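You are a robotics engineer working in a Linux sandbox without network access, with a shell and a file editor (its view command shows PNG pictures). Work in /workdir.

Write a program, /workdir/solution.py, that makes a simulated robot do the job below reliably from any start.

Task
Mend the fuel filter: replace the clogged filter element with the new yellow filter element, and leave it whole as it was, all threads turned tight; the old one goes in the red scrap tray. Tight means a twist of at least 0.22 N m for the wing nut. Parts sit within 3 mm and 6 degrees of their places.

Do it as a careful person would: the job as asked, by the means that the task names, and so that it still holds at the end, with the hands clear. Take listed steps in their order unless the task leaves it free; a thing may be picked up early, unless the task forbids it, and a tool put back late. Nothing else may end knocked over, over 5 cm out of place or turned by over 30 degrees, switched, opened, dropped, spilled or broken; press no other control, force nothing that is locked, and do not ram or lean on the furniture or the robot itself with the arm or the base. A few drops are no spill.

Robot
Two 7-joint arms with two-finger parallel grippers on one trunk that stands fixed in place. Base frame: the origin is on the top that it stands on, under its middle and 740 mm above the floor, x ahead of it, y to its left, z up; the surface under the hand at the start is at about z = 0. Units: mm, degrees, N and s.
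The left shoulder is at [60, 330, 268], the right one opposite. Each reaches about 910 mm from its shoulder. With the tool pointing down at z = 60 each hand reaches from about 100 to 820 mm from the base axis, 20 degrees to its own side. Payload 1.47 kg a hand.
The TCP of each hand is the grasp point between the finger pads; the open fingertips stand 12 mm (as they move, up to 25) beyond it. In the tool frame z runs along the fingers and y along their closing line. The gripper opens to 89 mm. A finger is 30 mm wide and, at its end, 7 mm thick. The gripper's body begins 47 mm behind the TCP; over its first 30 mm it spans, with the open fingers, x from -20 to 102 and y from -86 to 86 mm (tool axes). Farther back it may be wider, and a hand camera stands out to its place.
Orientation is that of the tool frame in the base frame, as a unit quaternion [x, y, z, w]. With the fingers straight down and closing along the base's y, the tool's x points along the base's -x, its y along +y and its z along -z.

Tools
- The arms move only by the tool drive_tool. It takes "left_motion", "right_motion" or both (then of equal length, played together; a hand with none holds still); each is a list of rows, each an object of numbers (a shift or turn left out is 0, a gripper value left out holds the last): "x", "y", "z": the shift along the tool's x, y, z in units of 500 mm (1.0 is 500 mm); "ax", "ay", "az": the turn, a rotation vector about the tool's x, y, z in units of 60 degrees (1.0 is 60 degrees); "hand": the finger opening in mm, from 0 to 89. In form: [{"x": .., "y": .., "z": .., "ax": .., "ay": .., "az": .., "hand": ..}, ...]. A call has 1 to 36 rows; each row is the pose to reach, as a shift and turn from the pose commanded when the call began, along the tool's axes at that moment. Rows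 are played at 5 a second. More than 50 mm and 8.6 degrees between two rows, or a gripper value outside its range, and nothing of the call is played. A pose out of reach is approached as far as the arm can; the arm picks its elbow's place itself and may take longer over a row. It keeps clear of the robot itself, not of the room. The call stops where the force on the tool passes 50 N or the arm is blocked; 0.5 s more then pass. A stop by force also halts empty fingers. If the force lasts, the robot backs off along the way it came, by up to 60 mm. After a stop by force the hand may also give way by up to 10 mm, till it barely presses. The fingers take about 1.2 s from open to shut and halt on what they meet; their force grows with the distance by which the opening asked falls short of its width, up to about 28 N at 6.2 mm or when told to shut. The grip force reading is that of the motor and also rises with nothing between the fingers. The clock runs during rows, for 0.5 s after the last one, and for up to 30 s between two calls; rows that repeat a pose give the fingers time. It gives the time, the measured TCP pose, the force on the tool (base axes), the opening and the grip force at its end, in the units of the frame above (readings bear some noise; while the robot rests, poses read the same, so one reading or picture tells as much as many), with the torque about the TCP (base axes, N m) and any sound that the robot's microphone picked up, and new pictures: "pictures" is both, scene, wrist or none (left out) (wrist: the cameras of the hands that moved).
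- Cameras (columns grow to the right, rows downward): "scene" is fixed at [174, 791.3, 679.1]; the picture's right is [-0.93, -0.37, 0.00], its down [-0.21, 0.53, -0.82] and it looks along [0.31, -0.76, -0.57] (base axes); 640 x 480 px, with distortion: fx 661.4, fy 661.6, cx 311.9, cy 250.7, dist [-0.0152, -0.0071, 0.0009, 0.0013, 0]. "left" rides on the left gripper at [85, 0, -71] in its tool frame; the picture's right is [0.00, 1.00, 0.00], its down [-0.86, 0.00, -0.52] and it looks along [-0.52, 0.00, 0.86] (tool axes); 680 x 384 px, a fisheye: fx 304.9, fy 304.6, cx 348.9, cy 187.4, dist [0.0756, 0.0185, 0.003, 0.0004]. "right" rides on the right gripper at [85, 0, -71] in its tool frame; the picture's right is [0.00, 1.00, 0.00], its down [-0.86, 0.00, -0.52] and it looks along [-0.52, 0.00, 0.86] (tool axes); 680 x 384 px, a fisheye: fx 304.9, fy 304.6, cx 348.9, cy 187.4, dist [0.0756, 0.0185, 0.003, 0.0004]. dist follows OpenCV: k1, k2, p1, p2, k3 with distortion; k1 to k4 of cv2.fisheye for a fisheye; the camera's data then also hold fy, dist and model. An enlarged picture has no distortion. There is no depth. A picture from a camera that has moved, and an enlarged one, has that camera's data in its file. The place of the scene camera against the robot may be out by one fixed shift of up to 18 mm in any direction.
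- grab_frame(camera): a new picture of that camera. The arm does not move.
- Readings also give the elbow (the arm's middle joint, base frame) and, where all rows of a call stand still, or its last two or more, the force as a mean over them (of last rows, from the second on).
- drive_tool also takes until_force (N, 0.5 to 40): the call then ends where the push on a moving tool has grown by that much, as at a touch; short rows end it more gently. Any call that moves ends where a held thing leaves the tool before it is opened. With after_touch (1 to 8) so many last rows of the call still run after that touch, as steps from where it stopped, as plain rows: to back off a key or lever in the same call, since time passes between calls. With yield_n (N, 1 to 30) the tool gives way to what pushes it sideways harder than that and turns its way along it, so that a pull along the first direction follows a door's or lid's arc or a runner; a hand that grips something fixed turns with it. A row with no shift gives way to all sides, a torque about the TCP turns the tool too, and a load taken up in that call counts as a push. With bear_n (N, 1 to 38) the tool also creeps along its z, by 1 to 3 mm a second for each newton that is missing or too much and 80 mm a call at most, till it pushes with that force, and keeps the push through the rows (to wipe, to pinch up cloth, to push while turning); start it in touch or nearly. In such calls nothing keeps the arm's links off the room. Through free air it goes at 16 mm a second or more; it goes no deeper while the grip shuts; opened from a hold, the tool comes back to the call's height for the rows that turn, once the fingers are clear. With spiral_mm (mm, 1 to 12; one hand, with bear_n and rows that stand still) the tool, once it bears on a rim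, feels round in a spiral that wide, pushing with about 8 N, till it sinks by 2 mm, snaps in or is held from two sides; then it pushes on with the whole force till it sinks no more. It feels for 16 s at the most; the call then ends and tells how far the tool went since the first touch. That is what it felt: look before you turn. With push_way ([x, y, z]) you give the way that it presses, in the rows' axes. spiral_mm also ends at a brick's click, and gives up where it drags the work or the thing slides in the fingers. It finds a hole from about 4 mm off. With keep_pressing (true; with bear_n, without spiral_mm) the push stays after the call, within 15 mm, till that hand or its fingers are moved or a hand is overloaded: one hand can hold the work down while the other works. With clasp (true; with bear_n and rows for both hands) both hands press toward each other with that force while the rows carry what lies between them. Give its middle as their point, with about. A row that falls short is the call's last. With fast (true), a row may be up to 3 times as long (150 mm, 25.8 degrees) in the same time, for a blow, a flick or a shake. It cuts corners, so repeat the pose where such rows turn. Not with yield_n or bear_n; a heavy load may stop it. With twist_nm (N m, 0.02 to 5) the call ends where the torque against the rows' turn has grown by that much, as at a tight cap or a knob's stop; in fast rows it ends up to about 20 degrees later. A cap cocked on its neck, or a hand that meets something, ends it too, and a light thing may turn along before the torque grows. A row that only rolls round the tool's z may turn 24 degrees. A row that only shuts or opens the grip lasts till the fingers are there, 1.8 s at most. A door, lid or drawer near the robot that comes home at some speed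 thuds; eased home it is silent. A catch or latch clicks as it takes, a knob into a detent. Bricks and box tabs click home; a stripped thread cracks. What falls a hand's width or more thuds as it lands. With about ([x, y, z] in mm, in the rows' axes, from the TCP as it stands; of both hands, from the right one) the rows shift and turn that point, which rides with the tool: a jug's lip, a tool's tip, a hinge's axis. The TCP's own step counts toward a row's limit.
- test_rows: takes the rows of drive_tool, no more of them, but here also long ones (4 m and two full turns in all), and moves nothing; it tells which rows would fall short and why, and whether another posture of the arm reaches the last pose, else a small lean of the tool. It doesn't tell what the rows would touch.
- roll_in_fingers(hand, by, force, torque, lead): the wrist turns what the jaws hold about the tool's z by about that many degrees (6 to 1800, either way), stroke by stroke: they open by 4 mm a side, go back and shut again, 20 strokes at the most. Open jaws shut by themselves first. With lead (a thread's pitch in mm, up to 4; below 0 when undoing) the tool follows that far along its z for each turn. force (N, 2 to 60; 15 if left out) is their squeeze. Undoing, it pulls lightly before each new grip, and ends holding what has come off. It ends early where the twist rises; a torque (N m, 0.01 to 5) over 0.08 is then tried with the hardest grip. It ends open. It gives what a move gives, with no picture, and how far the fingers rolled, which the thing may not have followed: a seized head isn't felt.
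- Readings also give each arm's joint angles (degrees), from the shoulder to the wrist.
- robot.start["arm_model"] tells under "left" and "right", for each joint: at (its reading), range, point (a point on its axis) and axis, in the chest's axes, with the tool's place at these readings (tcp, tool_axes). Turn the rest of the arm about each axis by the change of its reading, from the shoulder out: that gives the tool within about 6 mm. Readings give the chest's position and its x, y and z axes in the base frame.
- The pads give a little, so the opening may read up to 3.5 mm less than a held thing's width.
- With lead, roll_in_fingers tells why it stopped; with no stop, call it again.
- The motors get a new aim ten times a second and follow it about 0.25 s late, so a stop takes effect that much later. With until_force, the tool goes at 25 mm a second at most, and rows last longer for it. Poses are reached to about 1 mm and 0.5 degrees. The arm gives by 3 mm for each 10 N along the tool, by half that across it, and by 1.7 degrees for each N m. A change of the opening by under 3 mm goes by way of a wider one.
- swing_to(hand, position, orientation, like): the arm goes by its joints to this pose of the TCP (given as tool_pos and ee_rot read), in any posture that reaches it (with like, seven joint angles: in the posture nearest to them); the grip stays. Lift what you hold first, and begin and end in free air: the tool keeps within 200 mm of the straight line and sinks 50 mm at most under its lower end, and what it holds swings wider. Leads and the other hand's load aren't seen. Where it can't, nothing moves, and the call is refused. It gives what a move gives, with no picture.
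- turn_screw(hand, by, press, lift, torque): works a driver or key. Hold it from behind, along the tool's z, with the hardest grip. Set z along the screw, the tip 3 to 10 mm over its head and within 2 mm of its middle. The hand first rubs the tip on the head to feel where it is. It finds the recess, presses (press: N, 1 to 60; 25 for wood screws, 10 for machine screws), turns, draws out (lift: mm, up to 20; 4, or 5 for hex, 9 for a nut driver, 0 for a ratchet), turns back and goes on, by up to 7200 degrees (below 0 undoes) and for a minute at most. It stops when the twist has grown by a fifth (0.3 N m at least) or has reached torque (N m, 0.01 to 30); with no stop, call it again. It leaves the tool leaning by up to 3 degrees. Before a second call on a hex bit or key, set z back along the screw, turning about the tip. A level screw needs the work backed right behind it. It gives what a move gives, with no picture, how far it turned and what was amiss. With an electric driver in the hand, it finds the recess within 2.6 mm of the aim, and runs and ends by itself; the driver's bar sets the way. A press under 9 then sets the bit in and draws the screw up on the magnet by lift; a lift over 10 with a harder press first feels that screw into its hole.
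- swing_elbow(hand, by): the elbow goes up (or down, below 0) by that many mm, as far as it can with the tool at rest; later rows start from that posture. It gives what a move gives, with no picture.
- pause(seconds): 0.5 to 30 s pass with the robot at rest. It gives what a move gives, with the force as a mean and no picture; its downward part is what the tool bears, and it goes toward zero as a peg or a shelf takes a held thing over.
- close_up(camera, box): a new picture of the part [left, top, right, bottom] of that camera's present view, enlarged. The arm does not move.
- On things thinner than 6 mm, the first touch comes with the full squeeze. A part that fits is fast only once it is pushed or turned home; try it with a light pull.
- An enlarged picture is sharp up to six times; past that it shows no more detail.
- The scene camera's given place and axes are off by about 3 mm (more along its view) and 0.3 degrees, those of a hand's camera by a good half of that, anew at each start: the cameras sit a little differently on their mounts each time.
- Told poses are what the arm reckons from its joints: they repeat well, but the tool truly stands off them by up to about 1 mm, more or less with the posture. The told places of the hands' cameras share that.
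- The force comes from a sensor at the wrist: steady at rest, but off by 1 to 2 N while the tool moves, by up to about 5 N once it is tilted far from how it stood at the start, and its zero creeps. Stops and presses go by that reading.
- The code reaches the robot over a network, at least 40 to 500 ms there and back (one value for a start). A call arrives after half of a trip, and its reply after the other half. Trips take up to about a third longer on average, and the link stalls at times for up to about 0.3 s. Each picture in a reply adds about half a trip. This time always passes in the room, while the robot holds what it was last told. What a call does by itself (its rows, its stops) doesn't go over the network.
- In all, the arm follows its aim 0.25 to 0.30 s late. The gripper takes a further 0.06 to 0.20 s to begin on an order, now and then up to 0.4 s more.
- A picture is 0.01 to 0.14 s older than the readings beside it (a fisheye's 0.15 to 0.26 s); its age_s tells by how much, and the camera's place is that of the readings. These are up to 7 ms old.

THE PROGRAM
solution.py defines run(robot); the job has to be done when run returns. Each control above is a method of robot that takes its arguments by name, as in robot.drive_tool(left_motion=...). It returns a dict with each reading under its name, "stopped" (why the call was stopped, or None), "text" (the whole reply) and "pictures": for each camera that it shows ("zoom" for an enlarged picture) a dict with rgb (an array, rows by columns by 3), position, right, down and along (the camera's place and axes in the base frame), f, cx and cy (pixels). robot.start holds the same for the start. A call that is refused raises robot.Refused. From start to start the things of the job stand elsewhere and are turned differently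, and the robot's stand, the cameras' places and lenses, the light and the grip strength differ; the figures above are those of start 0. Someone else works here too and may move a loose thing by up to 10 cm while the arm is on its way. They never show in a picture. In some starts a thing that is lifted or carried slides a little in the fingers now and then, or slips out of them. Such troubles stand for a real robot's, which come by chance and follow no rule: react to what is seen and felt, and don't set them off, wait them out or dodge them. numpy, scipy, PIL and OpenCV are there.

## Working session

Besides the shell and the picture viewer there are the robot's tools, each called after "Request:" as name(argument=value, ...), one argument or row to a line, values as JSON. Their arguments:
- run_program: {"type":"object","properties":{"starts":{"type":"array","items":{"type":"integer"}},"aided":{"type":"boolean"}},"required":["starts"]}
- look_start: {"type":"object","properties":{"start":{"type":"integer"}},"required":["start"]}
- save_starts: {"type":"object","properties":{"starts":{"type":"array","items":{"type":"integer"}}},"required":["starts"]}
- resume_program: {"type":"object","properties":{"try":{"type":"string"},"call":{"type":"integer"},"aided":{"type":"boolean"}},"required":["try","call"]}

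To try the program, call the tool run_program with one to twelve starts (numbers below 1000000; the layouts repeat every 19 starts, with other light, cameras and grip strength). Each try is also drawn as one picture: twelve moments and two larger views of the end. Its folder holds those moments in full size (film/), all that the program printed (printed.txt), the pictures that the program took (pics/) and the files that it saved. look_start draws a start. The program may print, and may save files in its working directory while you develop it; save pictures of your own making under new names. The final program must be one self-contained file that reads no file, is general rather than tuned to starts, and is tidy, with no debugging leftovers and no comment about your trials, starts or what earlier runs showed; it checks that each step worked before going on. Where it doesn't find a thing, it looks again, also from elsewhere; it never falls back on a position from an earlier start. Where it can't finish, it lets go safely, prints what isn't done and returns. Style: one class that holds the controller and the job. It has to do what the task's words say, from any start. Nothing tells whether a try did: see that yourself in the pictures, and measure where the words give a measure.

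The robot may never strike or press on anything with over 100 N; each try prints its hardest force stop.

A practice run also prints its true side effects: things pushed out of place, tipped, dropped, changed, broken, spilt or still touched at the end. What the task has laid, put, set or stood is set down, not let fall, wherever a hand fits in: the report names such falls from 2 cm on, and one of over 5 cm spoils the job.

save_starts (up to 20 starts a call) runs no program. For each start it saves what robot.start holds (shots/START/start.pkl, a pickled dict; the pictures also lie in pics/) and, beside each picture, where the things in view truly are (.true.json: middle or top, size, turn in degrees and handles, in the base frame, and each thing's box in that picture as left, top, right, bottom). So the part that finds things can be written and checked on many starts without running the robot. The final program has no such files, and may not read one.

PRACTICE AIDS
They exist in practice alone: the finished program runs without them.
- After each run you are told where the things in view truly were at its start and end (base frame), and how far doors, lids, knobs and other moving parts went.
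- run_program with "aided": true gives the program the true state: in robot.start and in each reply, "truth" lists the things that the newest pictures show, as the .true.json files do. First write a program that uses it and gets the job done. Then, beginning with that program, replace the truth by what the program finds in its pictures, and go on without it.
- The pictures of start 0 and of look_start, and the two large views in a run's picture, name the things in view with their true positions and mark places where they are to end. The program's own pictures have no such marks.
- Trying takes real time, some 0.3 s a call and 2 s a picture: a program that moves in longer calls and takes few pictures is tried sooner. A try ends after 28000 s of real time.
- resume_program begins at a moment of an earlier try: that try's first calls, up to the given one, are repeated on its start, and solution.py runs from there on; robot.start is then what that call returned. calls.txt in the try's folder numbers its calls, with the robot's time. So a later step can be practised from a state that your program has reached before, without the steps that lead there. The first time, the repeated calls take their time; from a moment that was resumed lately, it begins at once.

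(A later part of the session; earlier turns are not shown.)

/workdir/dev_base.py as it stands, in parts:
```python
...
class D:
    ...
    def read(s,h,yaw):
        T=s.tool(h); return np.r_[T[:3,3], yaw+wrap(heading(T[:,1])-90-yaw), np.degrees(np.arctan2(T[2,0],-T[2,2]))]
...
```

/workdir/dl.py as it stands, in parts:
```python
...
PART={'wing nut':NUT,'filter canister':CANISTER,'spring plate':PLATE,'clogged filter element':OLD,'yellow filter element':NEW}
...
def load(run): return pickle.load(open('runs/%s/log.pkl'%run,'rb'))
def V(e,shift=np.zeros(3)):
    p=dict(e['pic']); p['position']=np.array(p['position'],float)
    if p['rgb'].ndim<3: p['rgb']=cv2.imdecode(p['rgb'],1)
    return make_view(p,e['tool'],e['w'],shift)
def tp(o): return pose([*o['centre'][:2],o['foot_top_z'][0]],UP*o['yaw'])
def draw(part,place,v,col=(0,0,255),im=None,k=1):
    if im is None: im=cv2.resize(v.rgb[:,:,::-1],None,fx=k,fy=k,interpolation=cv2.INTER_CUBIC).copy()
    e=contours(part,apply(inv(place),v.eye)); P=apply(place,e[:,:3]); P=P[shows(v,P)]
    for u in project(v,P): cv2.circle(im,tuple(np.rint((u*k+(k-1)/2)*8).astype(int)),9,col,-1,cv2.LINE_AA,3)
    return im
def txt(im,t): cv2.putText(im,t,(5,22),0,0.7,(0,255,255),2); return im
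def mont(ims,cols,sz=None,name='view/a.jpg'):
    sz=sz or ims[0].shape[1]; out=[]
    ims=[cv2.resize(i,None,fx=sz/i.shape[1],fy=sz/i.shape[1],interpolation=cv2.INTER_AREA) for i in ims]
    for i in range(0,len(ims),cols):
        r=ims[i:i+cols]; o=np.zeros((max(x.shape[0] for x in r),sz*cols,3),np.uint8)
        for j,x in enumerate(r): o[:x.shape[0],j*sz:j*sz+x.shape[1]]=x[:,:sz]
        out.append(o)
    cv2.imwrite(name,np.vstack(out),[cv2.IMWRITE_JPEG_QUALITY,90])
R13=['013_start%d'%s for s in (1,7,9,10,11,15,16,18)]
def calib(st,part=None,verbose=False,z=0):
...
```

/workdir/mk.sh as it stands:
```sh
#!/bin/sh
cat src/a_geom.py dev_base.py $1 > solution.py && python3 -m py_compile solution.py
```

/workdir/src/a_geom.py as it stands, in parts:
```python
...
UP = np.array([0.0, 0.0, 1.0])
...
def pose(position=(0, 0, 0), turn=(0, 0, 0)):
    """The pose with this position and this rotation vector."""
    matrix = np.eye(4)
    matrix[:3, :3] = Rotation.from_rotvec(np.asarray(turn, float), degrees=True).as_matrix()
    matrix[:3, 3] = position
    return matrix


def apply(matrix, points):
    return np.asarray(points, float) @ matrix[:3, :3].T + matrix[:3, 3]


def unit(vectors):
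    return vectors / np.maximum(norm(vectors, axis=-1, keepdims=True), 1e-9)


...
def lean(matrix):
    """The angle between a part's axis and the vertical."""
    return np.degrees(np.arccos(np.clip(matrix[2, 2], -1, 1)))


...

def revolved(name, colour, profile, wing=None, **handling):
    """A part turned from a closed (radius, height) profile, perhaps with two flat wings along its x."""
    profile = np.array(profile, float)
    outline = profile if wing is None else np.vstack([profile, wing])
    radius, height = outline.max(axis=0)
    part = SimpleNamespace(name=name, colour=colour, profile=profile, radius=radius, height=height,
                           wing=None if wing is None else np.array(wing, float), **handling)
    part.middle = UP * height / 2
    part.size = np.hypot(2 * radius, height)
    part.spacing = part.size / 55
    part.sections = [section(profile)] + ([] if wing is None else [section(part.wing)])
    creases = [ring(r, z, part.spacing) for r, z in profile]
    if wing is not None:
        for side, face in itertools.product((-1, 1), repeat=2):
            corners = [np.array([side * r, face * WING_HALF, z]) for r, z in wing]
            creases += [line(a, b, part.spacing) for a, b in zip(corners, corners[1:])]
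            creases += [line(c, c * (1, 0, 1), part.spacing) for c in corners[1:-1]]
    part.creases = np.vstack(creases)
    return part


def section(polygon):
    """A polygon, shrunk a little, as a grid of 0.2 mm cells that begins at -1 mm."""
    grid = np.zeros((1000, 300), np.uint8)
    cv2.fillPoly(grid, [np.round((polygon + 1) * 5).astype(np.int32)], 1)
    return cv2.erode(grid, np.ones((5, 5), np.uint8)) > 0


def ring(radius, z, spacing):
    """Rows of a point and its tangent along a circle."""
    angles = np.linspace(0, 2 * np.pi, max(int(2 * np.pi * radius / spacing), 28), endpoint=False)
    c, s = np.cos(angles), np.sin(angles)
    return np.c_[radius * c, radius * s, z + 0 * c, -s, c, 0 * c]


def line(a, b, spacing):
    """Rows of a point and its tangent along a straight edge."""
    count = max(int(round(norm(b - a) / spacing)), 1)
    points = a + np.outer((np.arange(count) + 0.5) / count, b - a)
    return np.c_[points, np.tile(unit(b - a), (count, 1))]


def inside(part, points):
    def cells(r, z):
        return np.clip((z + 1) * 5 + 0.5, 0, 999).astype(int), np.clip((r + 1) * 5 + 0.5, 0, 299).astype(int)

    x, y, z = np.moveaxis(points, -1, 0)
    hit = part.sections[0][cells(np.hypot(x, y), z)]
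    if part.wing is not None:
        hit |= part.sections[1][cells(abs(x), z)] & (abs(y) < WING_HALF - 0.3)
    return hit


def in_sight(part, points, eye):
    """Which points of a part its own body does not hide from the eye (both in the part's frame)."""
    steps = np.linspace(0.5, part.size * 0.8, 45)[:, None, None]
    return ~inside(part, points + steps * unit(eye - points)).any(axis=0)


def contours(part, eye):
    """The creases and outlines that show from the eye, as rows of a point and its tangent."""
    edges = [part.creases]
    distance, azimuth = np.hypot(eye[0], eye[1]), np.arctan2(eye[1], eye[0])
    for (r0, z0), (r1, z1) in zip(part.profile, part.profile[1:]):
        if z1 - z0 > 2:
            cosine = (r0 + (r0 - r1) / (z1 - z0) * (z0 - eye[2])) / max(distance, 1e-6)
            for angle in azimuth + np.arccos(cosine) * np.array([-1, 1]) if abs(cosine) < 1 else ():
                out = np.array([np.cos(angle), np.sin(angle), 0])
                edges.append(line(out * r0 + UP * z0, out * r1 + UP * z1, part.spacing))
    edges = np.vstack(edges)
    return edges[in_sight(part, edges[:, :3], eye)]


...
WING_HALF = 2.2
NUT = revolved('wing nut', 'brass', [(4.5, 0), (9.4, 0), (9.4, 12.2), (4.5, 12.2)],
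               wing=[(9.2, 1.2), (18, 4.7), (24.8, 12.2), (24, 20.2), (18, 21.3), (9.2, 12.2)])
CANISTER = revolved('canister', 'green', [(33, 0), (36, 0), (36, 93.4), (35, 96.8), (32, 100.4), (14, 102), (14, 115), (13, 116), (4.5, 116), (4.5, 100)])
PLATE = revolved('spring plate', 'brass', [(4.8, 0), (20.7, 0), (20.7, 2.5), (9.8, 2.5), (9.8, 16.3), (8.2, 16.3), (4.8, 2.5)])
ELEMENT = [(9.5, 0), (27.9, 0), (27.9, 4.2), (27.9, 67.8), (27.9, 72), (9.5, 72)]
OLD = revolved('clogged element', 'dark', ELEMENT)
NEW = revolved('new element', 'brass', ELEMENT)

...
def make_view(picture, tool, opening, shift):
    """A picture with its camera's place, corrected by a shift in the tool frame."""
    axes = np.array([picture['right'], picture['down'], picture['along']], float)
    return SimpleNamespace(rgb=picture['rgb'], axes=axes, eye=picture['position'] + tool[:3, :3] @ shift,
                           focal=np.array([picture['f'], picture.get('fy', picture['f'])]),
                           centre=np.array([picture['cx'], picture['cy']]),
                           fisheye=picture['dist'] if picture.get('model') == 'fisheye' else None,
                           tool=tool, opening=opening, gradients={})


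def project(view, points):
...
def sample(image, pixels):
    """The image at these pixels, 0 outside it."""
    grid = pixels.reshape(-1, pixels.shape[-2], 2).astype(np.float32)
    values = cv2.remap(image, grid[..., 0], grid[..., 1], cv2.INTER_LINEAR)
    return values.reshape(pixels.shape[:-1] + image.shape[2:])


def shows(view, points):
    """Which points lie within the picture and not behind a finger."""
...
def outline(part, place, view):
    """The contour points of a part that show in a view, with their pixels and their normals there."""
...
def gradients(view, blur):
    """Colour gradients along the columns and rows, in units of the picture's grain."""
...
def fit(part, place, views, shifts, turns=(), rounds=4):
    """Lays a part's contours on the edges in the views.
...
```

View /workdir/view/a.jpg

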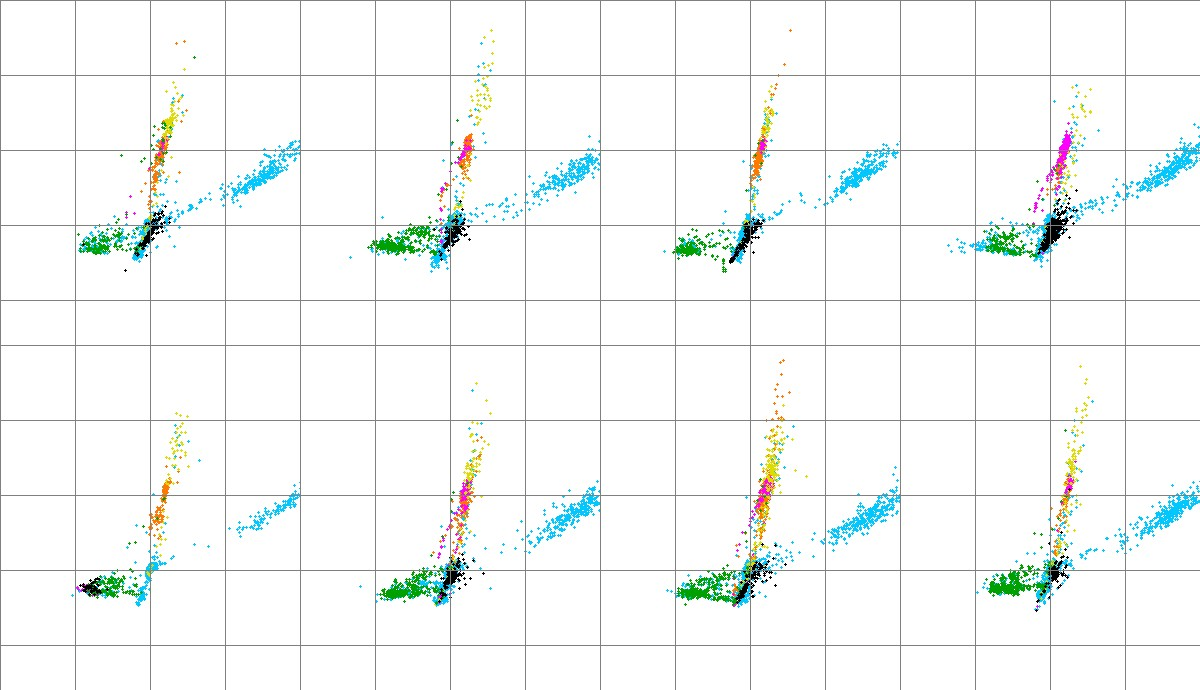

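```bash
cd /workdir && python3 - <<'E'
s=open('src/a_geom.py').read()
a=s.index("def revolved("); b=s.index("def section(")
s=s[:a]+'''def revolved(name, colour, profile, painted, wing=None, **handling):
    """A part turned from a closed (radius, height) profile, perhaps with two flat wings along its x.

    painted is the span of heights over which it has its colour.
    """
    profile = np.array(profile, float)
    radius, height = np.vstack([profile, wing or profile]).max(axis=0)
    size = np.hypot(2 * radius, height)
    part = SimpleNamespace(name=name, colour=colour, profile=profile, wing=wing, radius=radius, height=height,
                           size=size, middle=UP * height / 2, sections=[section(profile)], **handling)
    creases = [ring(r, z, size / 55) for r, z in profile]
    skin = [ring(r, z, size / 24)[:, :3] for a, b in zip(profile, profile[1:])
            for r, z in np.linspace(a, b, int(norm(b - a) * 24 / size) + 2)]
    if wing:
        part.sections.append(section(np.array(wing)))
        face = np.argwhere(part.sections[1][::10, ::10]) * 2.0 - 1
        for side, y in itertools.product((-1, 1), (-WING_HALF, WING_HALF)):
            corners = [np.array([side * r, y, z]) for r, z in wing]
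            creases += [line(a, b, size / 55) for a, b in zip(corners, corners[1:])]
            creases += [line(c, c * (1, 0, 1), size / 55) for c in corners[1:-1]]
            skin.append(np.c_[side * face[:, 1], np.full(len(face), y), face[:, 0]])
    part.creases, part.skin = np.vstack(creases), np.vstack(skin)
    part.paint = part.skin[(part.skin[:, 2] >= painted[0]) & (part.skin[:, 2] <= painted[1])]
    return part


'''+s[b:]
s=s.replace("out * r1 + UP * z1, part.spacing)","out * r1 + UP * z1, part.size / 55)").replace("if part.wing is not None:","if part.wing:")
s=s.replace("(4.5, 12.2)],\n","(4.5, 12.2)], (0, 22),\n").replace("(4.5, 100)])","(4.5, 100)], (0, 116))").replace("(4.8, 2.5)])","(4.8, 2.5)], (0, 2.5))").replace("'dark', ELEMENT)","'dark', ELEMENT, (4, 68))").replace("'brass', ELEMENT)","'brass', ELEMENT, (4, 68))")
s=s.replace("tool=tool, opening=opening, gradients={})","tool=tool, opening=opening, gradients={}, colours=None)")
open('src/a_geom.py','w').write(s)
E
cat > src/b_find.py <<'E'


# ---------------------------------------------------------------- finding things

CELL = 4.0
TABLE = np.dstack(np.meshgrid(np.arange(-160, 760, CELL), np.arange(-440, 780, CELL), [0.0], indexing='ij'))


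def ramp(values, low, high):
    return np.clip((values - low) / (high - low), 0, 1)


def from_above(view, image, z=0.0):
    """The image laid on the table's grid at height z, and which cells the view shows."""
    points = TABLE + UP * z
    return sample(image, project(view, points)), shows(view, points.reshape(-1, 3)).reshape(TABLE.shape[:2])


def table_tint(view):
    """The table's colour as this camera renders it."""
    rgb, seen = from_above(view, view.rgb)
    return np.median(rgb[seen & (norm(TABLE - view.eye * (1, 1, 0), axis=2) < 350)], axis=0)


def colour_maps(view, tint):
    """How much each pixel looks like each material (0 to 1), judged against the table's colour."""
    red, green, blue = np.moveaxis(np.log((cv2.GaussianBlur(view.rgb, (0, 0), 0.8) + 6.0) / (tint + 6)), -1, 0)
    redness, yellowness, light = red - green, (red + green) / 2 - blue, (red + green + blue) / 3
    plain = ramp(-np.hypot(redness, yellowness), -0.3, -0.15)
    shade = np.quantile(light[plain > 0], 0.7) - light if plain.any() else -light
    maps = {'brass': ramp(yellowness, 0.15, 0.33) * ramp(yellowness - redness, 0.08, 0.25),
            'green': ramp(-redness, 0.1, 0.22) * ramp(yellowness, -0.45, -0.3),
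            'red': ramp(redness, 0.3, 0.5)}
    maps['dark'] = ramp(shade, 0.7, 1.1) * (1 - np.max(list(maps.values()), axis=0))
    return {name: values.astype(np.float32) for name, values in maps.items()}


def covered(view, points, radius):
    """The pixels that these points cover, each taken as a ball."""
    mask = np.zeros(view.rgb.shape[:2], np.float32)
    sizes = radius * view.focal[0] / norm(points - view.eye, axis=1)
    for pixel, size in zip(np.clip(project(view, points), -1e4, 1e4), sizes):
        cv2.circle(mask, (int(pixel[0] + 0.5), int(pixel[1] + 0.5)), int(size + 1), 1, -1)
    return mask


def blobs(part, view, image, z):
    """Where the image holds a patch of about the part's size at height z: (strength, point), best first."""
    values, seen = from_above(view, image, z)
    width = part.size / 4.5 / CELL
    response = cv2.GaussianBlur(values * seen, (0, 0), width) - cv2.GaussianBlur(values * seen, (0, 0), 2.5 * width)
    peaks = (response == ndimage.maximum_filter(response, int(4 * width))) & (response > 0.05)
    return sorted(zip(response[peaks], TABLE[peaks] + UP * z), key=lambda blob: -blob[0])


def attitudes(part):
    """Rotations that spread over all the ways in which a part can lie."""
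    tilts = np.arange(0, 91 if part.profile is OLD.profile or part in (OLD, NEW) else 181, 18)
    return [pose(turn=UP * azimuth) @ pose(turn=(tilt, 0, 0)) @ pose(turn=UP * spin)
            for tilt in tilts
            for azimuth in np.linspace(0, 360, int(18 * np.sin(np.radians(tilt))) + 1, endpoint=False)
            for spin in (range(0, 180, 15 if tilt % 180 == 0 else 30) if part.wing else [0])]


def matcher(part, view, centre):
    """A function that scores a part's attitude for each of many middles, by colour and coarse edges."""
    cell = view.focal[0] * part.size / 20 / norm(centre - view.eye)
    gx, gy = gradients(view, 1.6)
    power = (gx * gx + gy * gy).sum(axis=2) + 25
    layers = np.dstack([view.colours[part.colour], (gx * gx - gy * gy).sum(axis=2) / power, 2 * (gx * gy).sum(axis=2) / power])
    colour, *edges = cv2.split(cv2.resize(layers, None, fx=1 / cell, fy=1 / cell, interpolation=cv2.INTER_AREA))
    edges = [np.tanh(cv2.GaussianBlur(layer, (0, 0), 0.6) * cell / 3) for layer in edges]

    def correlate(layer, template):
        return cv2.filter2D(layer, -1, template.astype(np.float32), borderType=cv2.BORDER_CONSTANT)

    def stamp(points, weights):
        cells = np.clip(np.rint((project(view, points) - project(view, centre)) / cell) + 14, 0, 28).astype(int)
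        return np.bincount(cells[:, 1] * 29 + cells[:, 0], weights, 29 * 29).reshape(29, 29)

    around = correlate(colour, cv2.getStructuringElement(cv2.MORPH_ELLIPSE, (27, 27)))

    def score(place, middles):
        paint = part.paint[in_sight(part, part.paint, apply(inv(place), view.eye))]
        patch = stamp(apply(place, paint), None) > 0
        overlap = 2 * correlate(colour, patch) / (patch.sum() + around + 20)
        points, _, normals = outline(part, place, view)
        doubled = (normals[:, 0] + 1j * normals[:, 1]) ** 2 / max(len(points), 1)
        lines = correlate(edges[0], stamp(points, doubled.real)) + correlate(edges[1], stamp(points, doubled.imag))
        return sample(overlap + lines, (project(view, middles) + 0.5) / cell - 0.5)

    return score


def recognise(part, views, centre):
    """The place of a part that lies in any way near the centre, and how well its edges agree."""
    steps = np.linspace(-0.6, 0.6, 19) * max(part.size, 65)
    middles = centre + np.array(list(itertools.product(steps, repeat=3)))
    middles = middles[middles[:, 2] > 0]
    matchers = [matcher(part, view, centre) for view in views]
    guesses = []
    for attitude in attitudes(part):
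        scores = np.mean([score(pose(centre) @ attitude @ pose(-part.middle), middles) for score in matchers], axis=0)
        guesses.append((scores.max(), pose(middles[scores.argmax()]) @ attitude @ pose(-part.middle)))
    results = []
    for score, place in sorted(guesses, key=lambda guess: -guess[0])[:8]:
        place, agreement = fit(part, place, views, np.eye(3) * part.size / 25, 9 * place[:3, :3].T[:3 if part.wing else 2], 5)
        results.append((agreement, score, place))
    return max(results, key=lambda result: result[0])
E
cat > t4.py <<'E'
exec(open('dl.py').read())
ims=[]; rng=np.random.default_rng(0)
for r in R13:
    L=load(r); c=calib([e for e in L if e['tag']=='cal'])[1]; tint=table_tint(V([e for e in L if e['tag']=='survey'][1]))
    gs=[list(g) for k,g in itertools.groupby(L,key=lambda e:e['tag']) if k.startswith('fallen')]
    for g in gs:
        name=g[0]['tag'][7:]; part=PART[name]; o=g[-1]['truth'][name]; vs=[V(e,c) for e in g[:2]]
        for v in vs: v.colours=colour_maps(v,tint)
        t=time.time(); q,sc,P=recognise(part,vs,np.array(o['centre'])+rng.uniform(-12,12,3))
        err=apply(P,part.middle)-o['centre']; bad=norm(err)>4 or abs(min(lean(P),180-lean(P) if part in(OLD,NEW) else 999)-o['tilt'])>6 or q<0.25
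        print(r[4:],name[:9],len(vs),'q %.2f sc %.2f'%(q,sc),err.round(1),round(lean(P)),o['tilt'],'%.1fs'%(time.time()-t),'BAD' if bad else '')
        if bad: ims+=[txt(draw(part,P,v),r[4:]) for v in vs]
mont(ims[:24],6,320)
E
time python3 t4.py
```

```text
start1 wing nut 2 q 0.42 sc 1.14 [-0.9 -0.1 -1.3] 0 0 7.6s 
start1 filter ca 2 q 0.23 sc 1.25 [-0.3 -2.  -2. ] 92 90 2.6s BAD
start1 spring pl 2 q 0.35 sc 1.40 [-1.3  1.1  2.7] 171 180 2.2s BAD
start1 clogged f 2 q 0.33 sc 1.02 [-0.2 -1.2 -3.4] 90 90 1.7s 
start1 yellow fi 2 q 0.39 sc 1.32 [-1.  -0.5 -1.4] 90 90 1.4s 
start7 wing nut 2 q 0.39 sc 1.16 [-0.5  0.3 -2.8] 1 0 5.6s 
start7 filter ca 2 q 0.46 sc 1.15 [-0.3  0.5  0.7] 0 0 2.0s 
start7 spring pl 2 q 0.24 sc 1.26 [-0.6  0.1 -0.9] 129 127 1.7s BAD
start7 clogged f 2 q 0.31 sc 0.82 [-1.6  7.5  4. ] 78 91 1.0s BAD
start9 wing nut 2 q 0.54 sc 1.00 [ 0.6 -0.7 -2.9] 0 0 5.6s 
start9 spring pl 2 q 0.45 sc 1.41 [ 0.   0.5 -0.2] 128 127 1.7s 
start9 clogged f 2 q 0.35 sc 1.23 [ 1.  -1.3 -3.7] 91 90 1.6s BAD
start10 wing nut 2 q 0.15 sc 0.57 [ 2.3  7.4 46.4] 109 90 8.2s BAD
start10 filter ca 2 q 0.31 sc 1.20 [ 0.2 -1.  -3.1] 90 90 2.8s 
start10 spring pl 2 q 0.40 sc 1.63 [  0.2  -0.3 -13. ] 177 0 3.3s BAD
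start10 spring pl 2 q 0.46 sc 1.64 [  0.9   0.1 -14.1] 178 0 2.8s BAD
start10 spring pl 2 q 0.40 sc 1.61 [  0.1  -1.2 -13.2] 174 0 2.9s BAD
start10 clogged f 2 q 0.38 sc 1.12 [-1.  -0.   0.4] 0 0 2.8s 
start10 clogged f 2 q 0.38 sc 1.07 [ 0.2 -0.1 -0.3] 90 90 2.2s 
start11 wing nut 2 q 0.49 sc 1.05 [-0.7  0.5  1. ] 0 0 8.1s 
start11 filter ca 2 q 0.48 sc 1.20 [-1.   1.2  1. ] 14 14 2.5s 
start15 wing nut 2 q 0.50 sc 1.05 [-0.  -1.2 -3.6] 0 0 7.9s 
start15 filter ca 2 q 0.32 sc 1.30 [-0.3  0.3 -0.2] 0 0 3.1s 
start15 spring pl 2 q 0.45 sc 1.56 [  0.2  -0.1 -14.9] 178 0 2.8s BAD
start15 yellow fi 2 q 0.39 sc 1.28 [-0.7 -0.7 -0.5] 91 90 2.7s 
start16 wing nut 2 q 0.32 sc 1.02 [0.6 1.1 5. ] 2 0 8.3s BAD
start16 wing nut 2 q 0.24 sc 1.08 [-0.   0.6  2.1] 96 90 8.5s BAD
start16 filter ca 2 q 0.30 sc 1.26 [0.7 0.2 0.4] 1 0 2.8s 
start16 spring pl 2 q 0.34 sc 1.51 [  1.2  -1.5 -13.3] 158 0 2.8s BAD
start16 clogged f 2 q 0.33 sc 1.00 [ 1.6 -0.6 -2.1] 90 90 2.0s 
start16 yellow fi 2 q 0.35 sc 1.11 [ 0.6 -0.5 -0.7] 1 0 2.2s 
start18 wing nut 2 q 0.25 sc 1.23 [ 0.4 -1.4 -4.9] 126 129 8.5s BAD
start18 filter ca 2 q 0.45 sc 1.15 [-0.4 -0.1 -0.3] 0 0 2.6s 
start18 filter ca 1 q 0.19 sc 0.92 [-16.1  -2.2  -2.6] 124 142 1.8s BAD
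start18 spring pl 2 q 0.31 sc 1.43 [ 0.8 -1.1 -1.9] 127 127 2.8s 
start18 yellow fi 2 q 0.29 sc 1.07 [-0.2 -1.6 -3.8] 88 90 1.8s BAD
real	2m18.605s
user	2m52.441s
sys	0m1.342s
```

View /workdir/view/a.jpg

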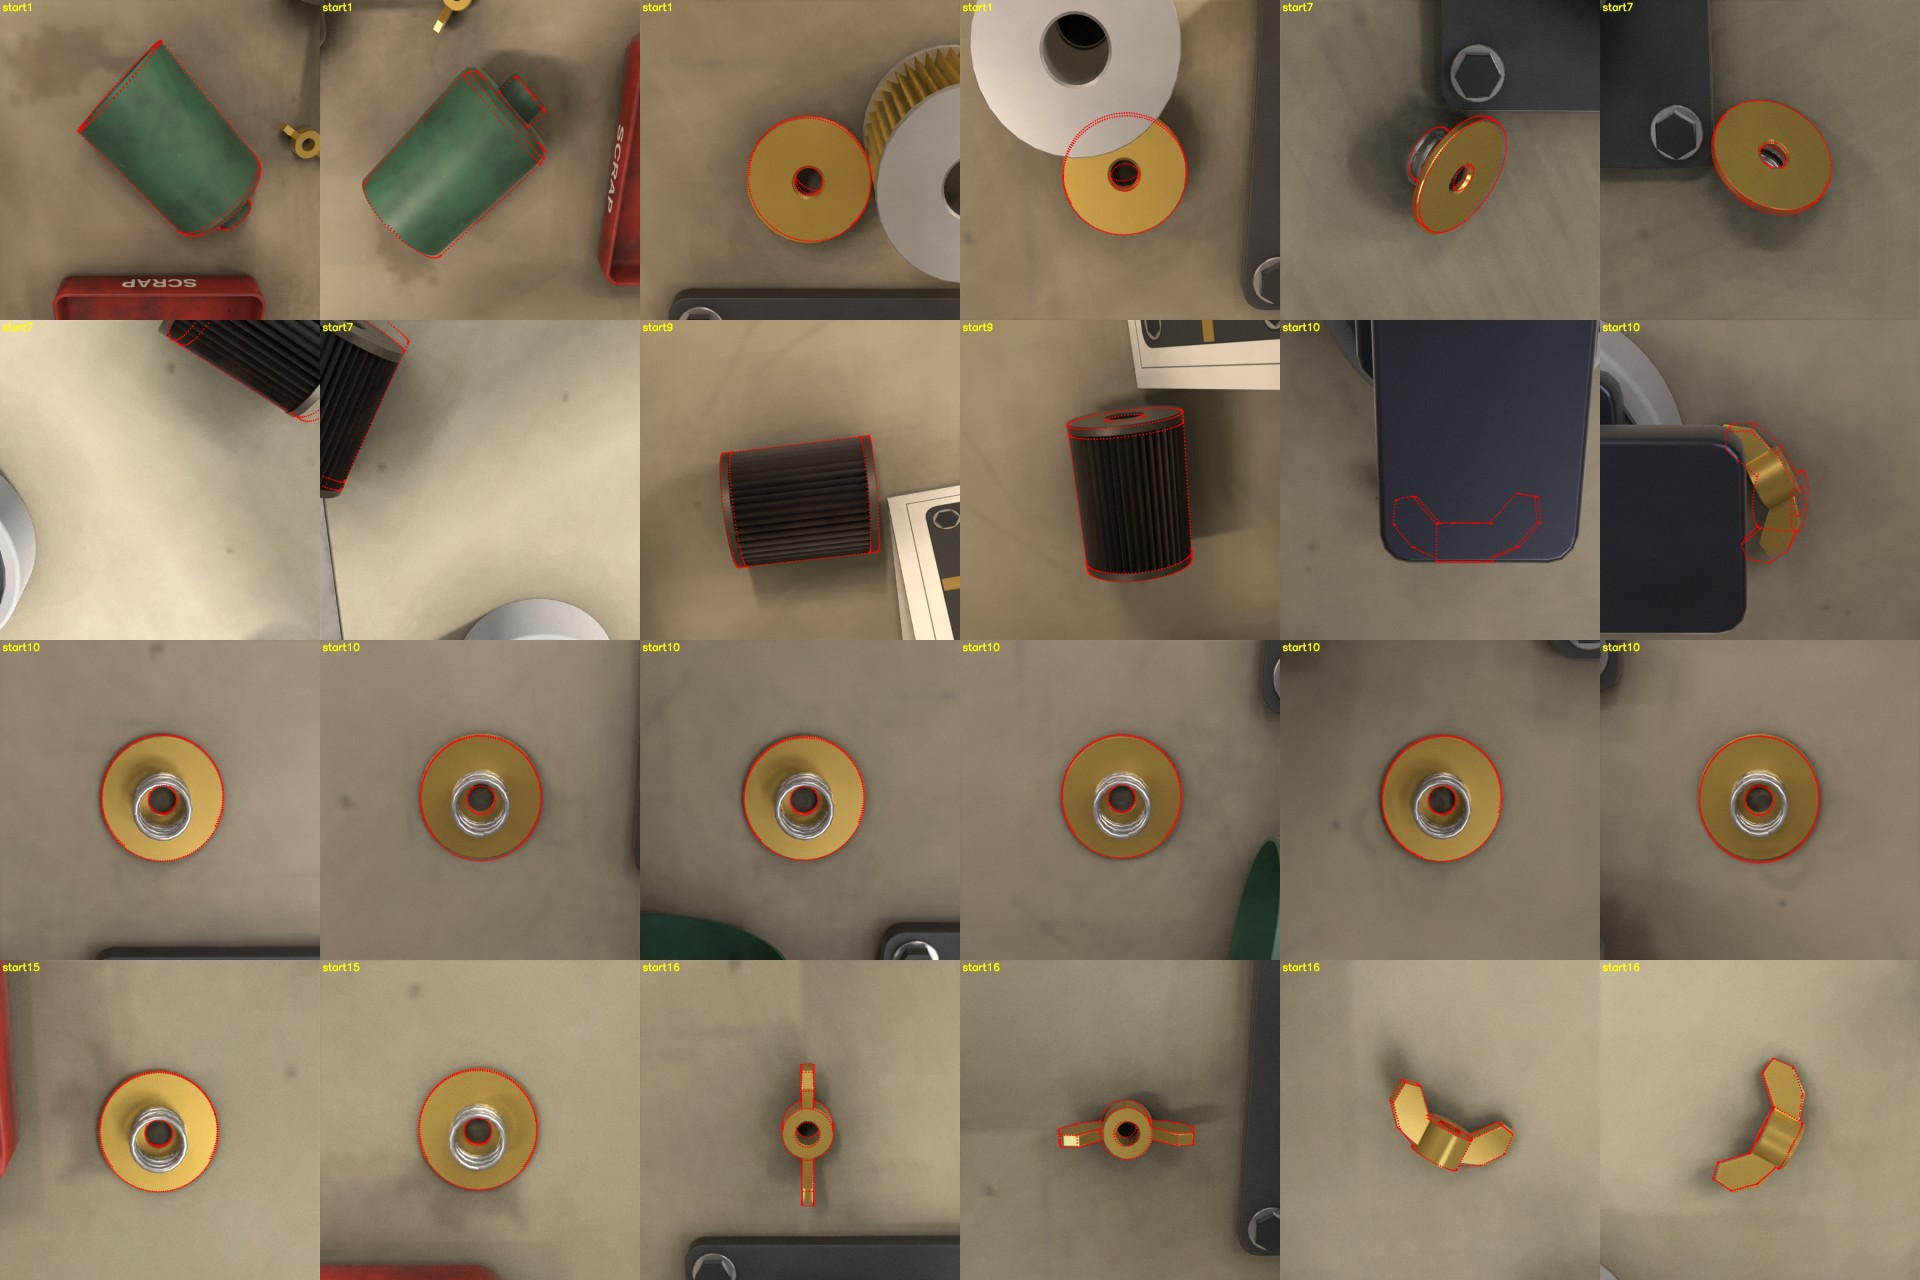

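```bash
cd /workdir && rm -f view/a.jpg && python3 - <<'E'
exec(open('dl.py').read())
c=[]
for s in range(19):
    r=pickle.load(open('shots/%d/start.pkl'%s,'rb')); p=dict(r['pictures']['scene']); v=make_view(p,np.eye(4),0,np.zeros(3))
    for h in('left','right'):
        T=pose(r[h+'_tool_pos']); T[:3,:3]=Rotation.from_quat(r[h+'_ee_rot']).as_matrix()
        u=project(v,apply(T,[[0,0,10],[0,0,-190]]))
        if (u>0).all() and (u<[640,480]).all():
            d=unit(apply(inv(T),v.eye)); c.append((abs(d[1]),s,h,v,T,u,d))
c.sort(key=lambda x:-x[0]); print([(x[1],x[2],x[6].round(1)) for x in c])
ims=[]
for _,s,h,v,T,u,d in c[:8]:
    k=3; m=u.mean(0); half=norm(u[0]-u[1])*0.75
    M=np.array([[1,0,half-m[0]],[0,1,half-m[1]]])*240/half; im=cv2.warpAffine(v.rgb[:,:,::-1],M,(480,480),flags=cv2.INTER_CUBIC)
    for x in range(-100,121,20):
        for z in range(-200,21,20):
            q=project(v,apply(T,[x,0,z])); cv2.circle(im,tuple((M@[*q,1]).astype(int)),2,(0,255,255) if x%100==0 or z%100==0 else (0,0,255),-1)
    ims.append(txt(im,'%d %s'%(s,h)))
mont(ims,4)
E
```

```text
[(3, 'left', array([ 0.1, -1. , -0. ])), (16, 'right', array([ 0.8, -0.5, -0.4])), (13, 'right', array([ 0.7, -0.3, -0.7])), (11, 'right', array([ 0.6, -0.3, -0.7])), (18, 'left', array([ 0.4, -0.3, -0.9])), (7, 'left', array([ 0.7,  0.2, -0.7])), (6, 'left', array([ 0.5, -0.2, -0.8])), (5, 'left', array([ 0.4, -0.1, -0.9])), (18, 'right', array([ 0.5, -0.1, -0.9]))]
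```

View /workdir/view/a.jpg

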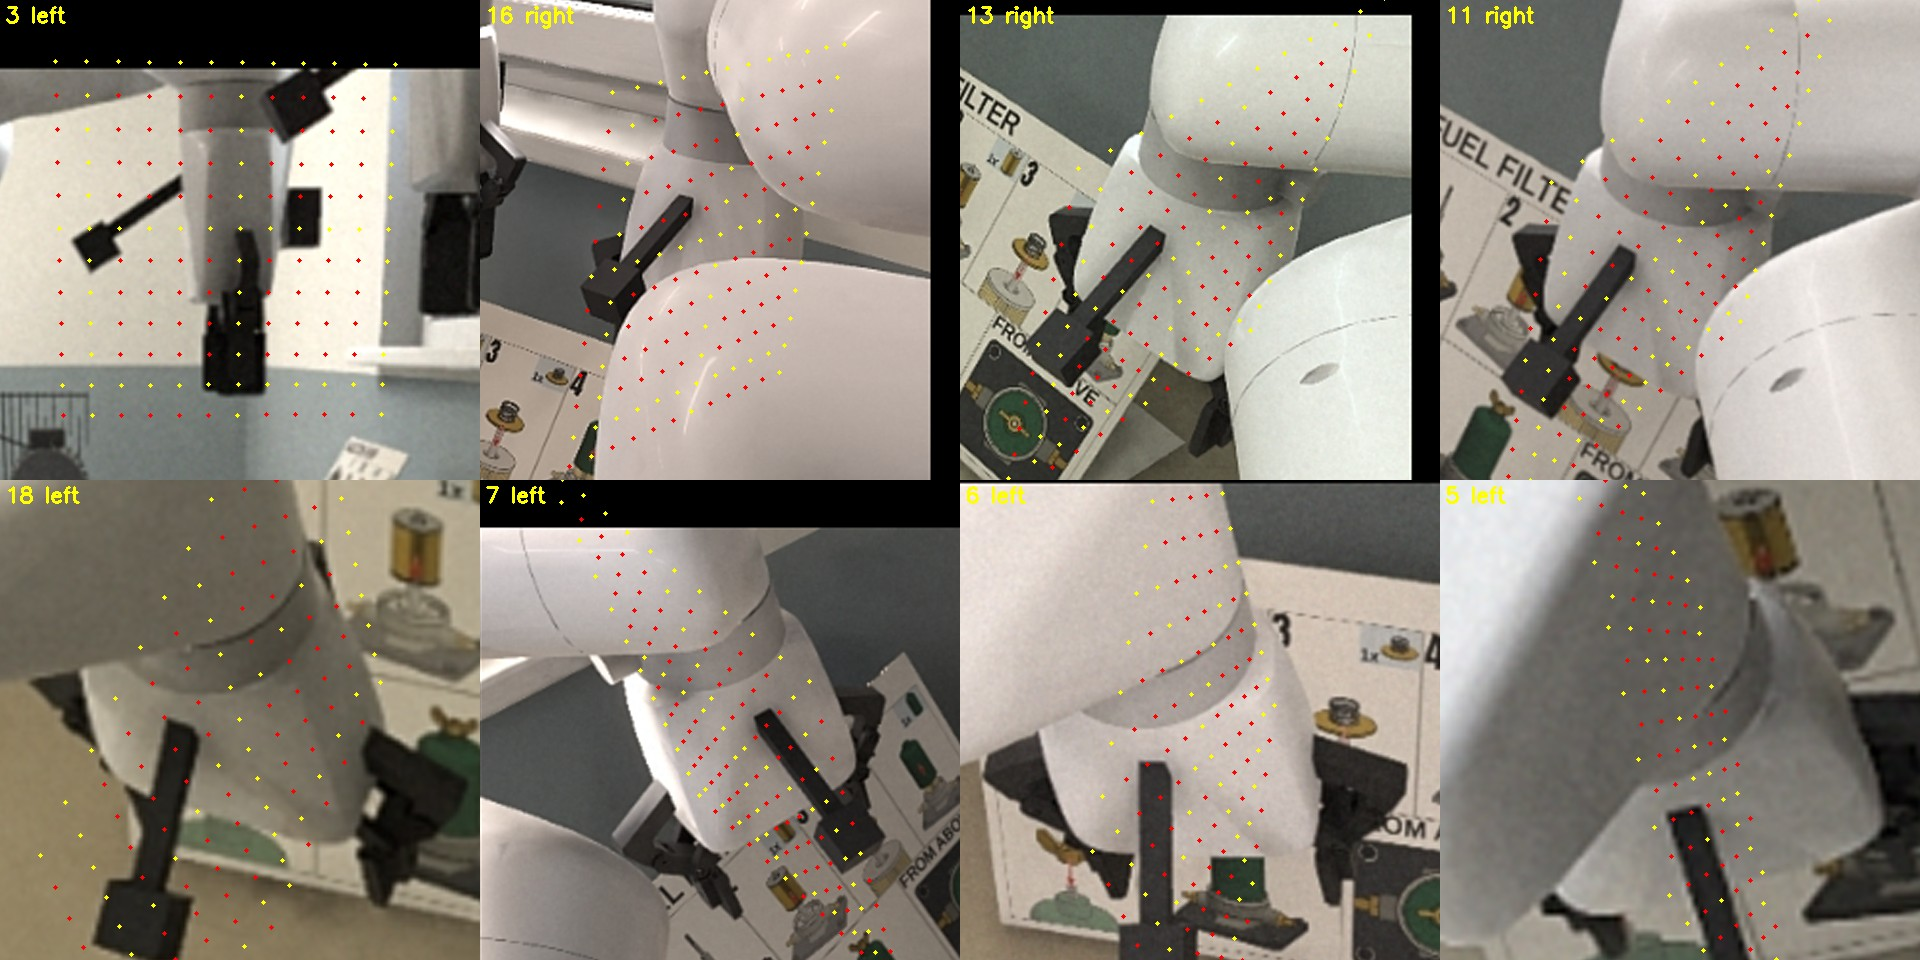

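```bash
cd /workdir && grep -n -A22 "def screw" e7.py | cut -c1-200; rm -f view/a.jpg; cat >> src/b_find.py <<'E'


def bare_and_seen(view, known):
    """Which cells of the table's grid the view shows bare, and which it shows at all, known things aside."""
    light = np.log(cv2.GaussianBlur(view.rgb, (0, 0), 0.7).mean(axis=2) + 12).astype(np.float32)
    marks = abs(light - cv2.medianBlur(light, 5)) + 0.6 * abs(light - cv2.GaussianBlur(light, (0, 0), 2)) > 0.11
    marks |= np.max([view.colours[name] for name in ('brass', 'green', 'red')], axis=0) > 0.6
    hidden, seen = from_above(view, covered(view, known, 14))
    seen = ndimage.binary_erosion(seen, iterations=2, border_value=1) & (hidden == 0)
    busy = (from_above(view, marks.astype(np.float32))[0] > 0.3) & seen
    busy = ndimage.distance_transform_edt(ndimage.distance_transform_edt(~busy) * CELL < 45) * CELL > 41
    return seen & ~busy, seen
E
cat > t5.py <<'E'
exec(open('dl.py').read())
def block(lo,hi,sp=8): return np.array(list(itertools.product(*[np.linspace(a,b,int((b-a)/sp)+2) for a,b in zip(lo,hi)])))
ims=[]
for r in R13:
    L=load(r); S=[e for e in L if e['tag']=='survey']; T={}
    for e in L: T={**e['truth'],**T}
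    F=np.r_[T['wing nut']['centre'][:2],0]
    known=np.vstack([block((-61,-80,0),(61,80,18))+F,block((-20,-82,0),(20,82,40))+F,apply(tp(T['filter canister']),CANISTER.skin),apply(tp(T['wing nut']),NUT.skin),apply(tp(T['yellow filter element']),NEW.skin),block((-65,-85,0),(65,85,35))+F+(0,-285,0)]+[ring(63 if z<20 else 50,z,10)[:,:3]+(x,y,0) for z in range(0,300,12) for x,y in((60,330),(60,-330),(0,0))])
    B=[];Sn=[]
    for e in S:
        v=V(e); v.colours=colour_maps(v,table_tint(v)); b,s=bare_and_seen(v,known); B.append(b); Sn.append(s)
    im=from_above(V(S[1]),V(S[1]).rgb)[0][:,:,::-1].copy(); cl=np.any(Sn,0)&~np.any(B,0); im[cl]=im[cl]//2+np.uint8([0,0,127]); im[~np.any(Sn,0)]//=2
    o=T['leaflet']; P=apply(pose([*o['centre'][:2],0],UP*o['yaw']),np.array([[1,1,0],[1,-1,0],[-1,-1,0],[-1,1,0]])*np.array(o['size'])/2)
    cv2.polylines(im,[((P[:,:2]-TABLE[0,0,:2])/CELL)[:,::-1].astype(np.int32)],True,(0,255,255),1); ims.append(im)
mont(ims,4,460)
E
python3 t5.py
```

```text
37:    def screw(s,F):
38-        h='right'
39-        s.go(h,F+[0,0,230],down(0),width=19); s.go(h,F+[0,0,210],down(0),width=19)
40-        s.go(h,F+[0,0,195],down(0),step=1,until_force=3); s.rest(h,'nut touch'); s.where('wing nut',h)
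41-        for i in range(18):
42-            s.rel(h,az=180,z=0.625,n=12,twist_nm=0.3)
43-            st = s.last['stopped']
44-            if i<3 or st: s.rest(h,'turned'); s.where('wing nut',h)
45-            if st: print(st); break
46-            if i<3:
47-                s.drive(h,[{'z':-2/500}]*4); s.show(h,'pull'); s.rel(h,z=2)
48-            s.grip(h,66); s.rel(h,az=-180,n=8); s.grip(h,0)
49-        for i in range(6):
50-            s.rel(h,az=2); s.rest(h,'more')
51-            if abs(s.last[h+'_wrist_torque'][2])>0.5: break
52-        s.grip(h,66); s.go(h,F+[0,0,260]); s.where('wing nut',h)
53-def run(robot):
54-    s = J(robot); h='right'; R=down(0)
55-    F = np.array([*s.truth['wing nut']['centre'][:2],0.])
56-    s.go('left',[250,520,400],down(20))
57-    try:
58-        s.unscrew(F)
59-        s.cur='wing nut'; s.go(h,F+[0,0,225],R,width=19); s.put(h,F+[-100,-138,0],27,19,45,R,225)
```

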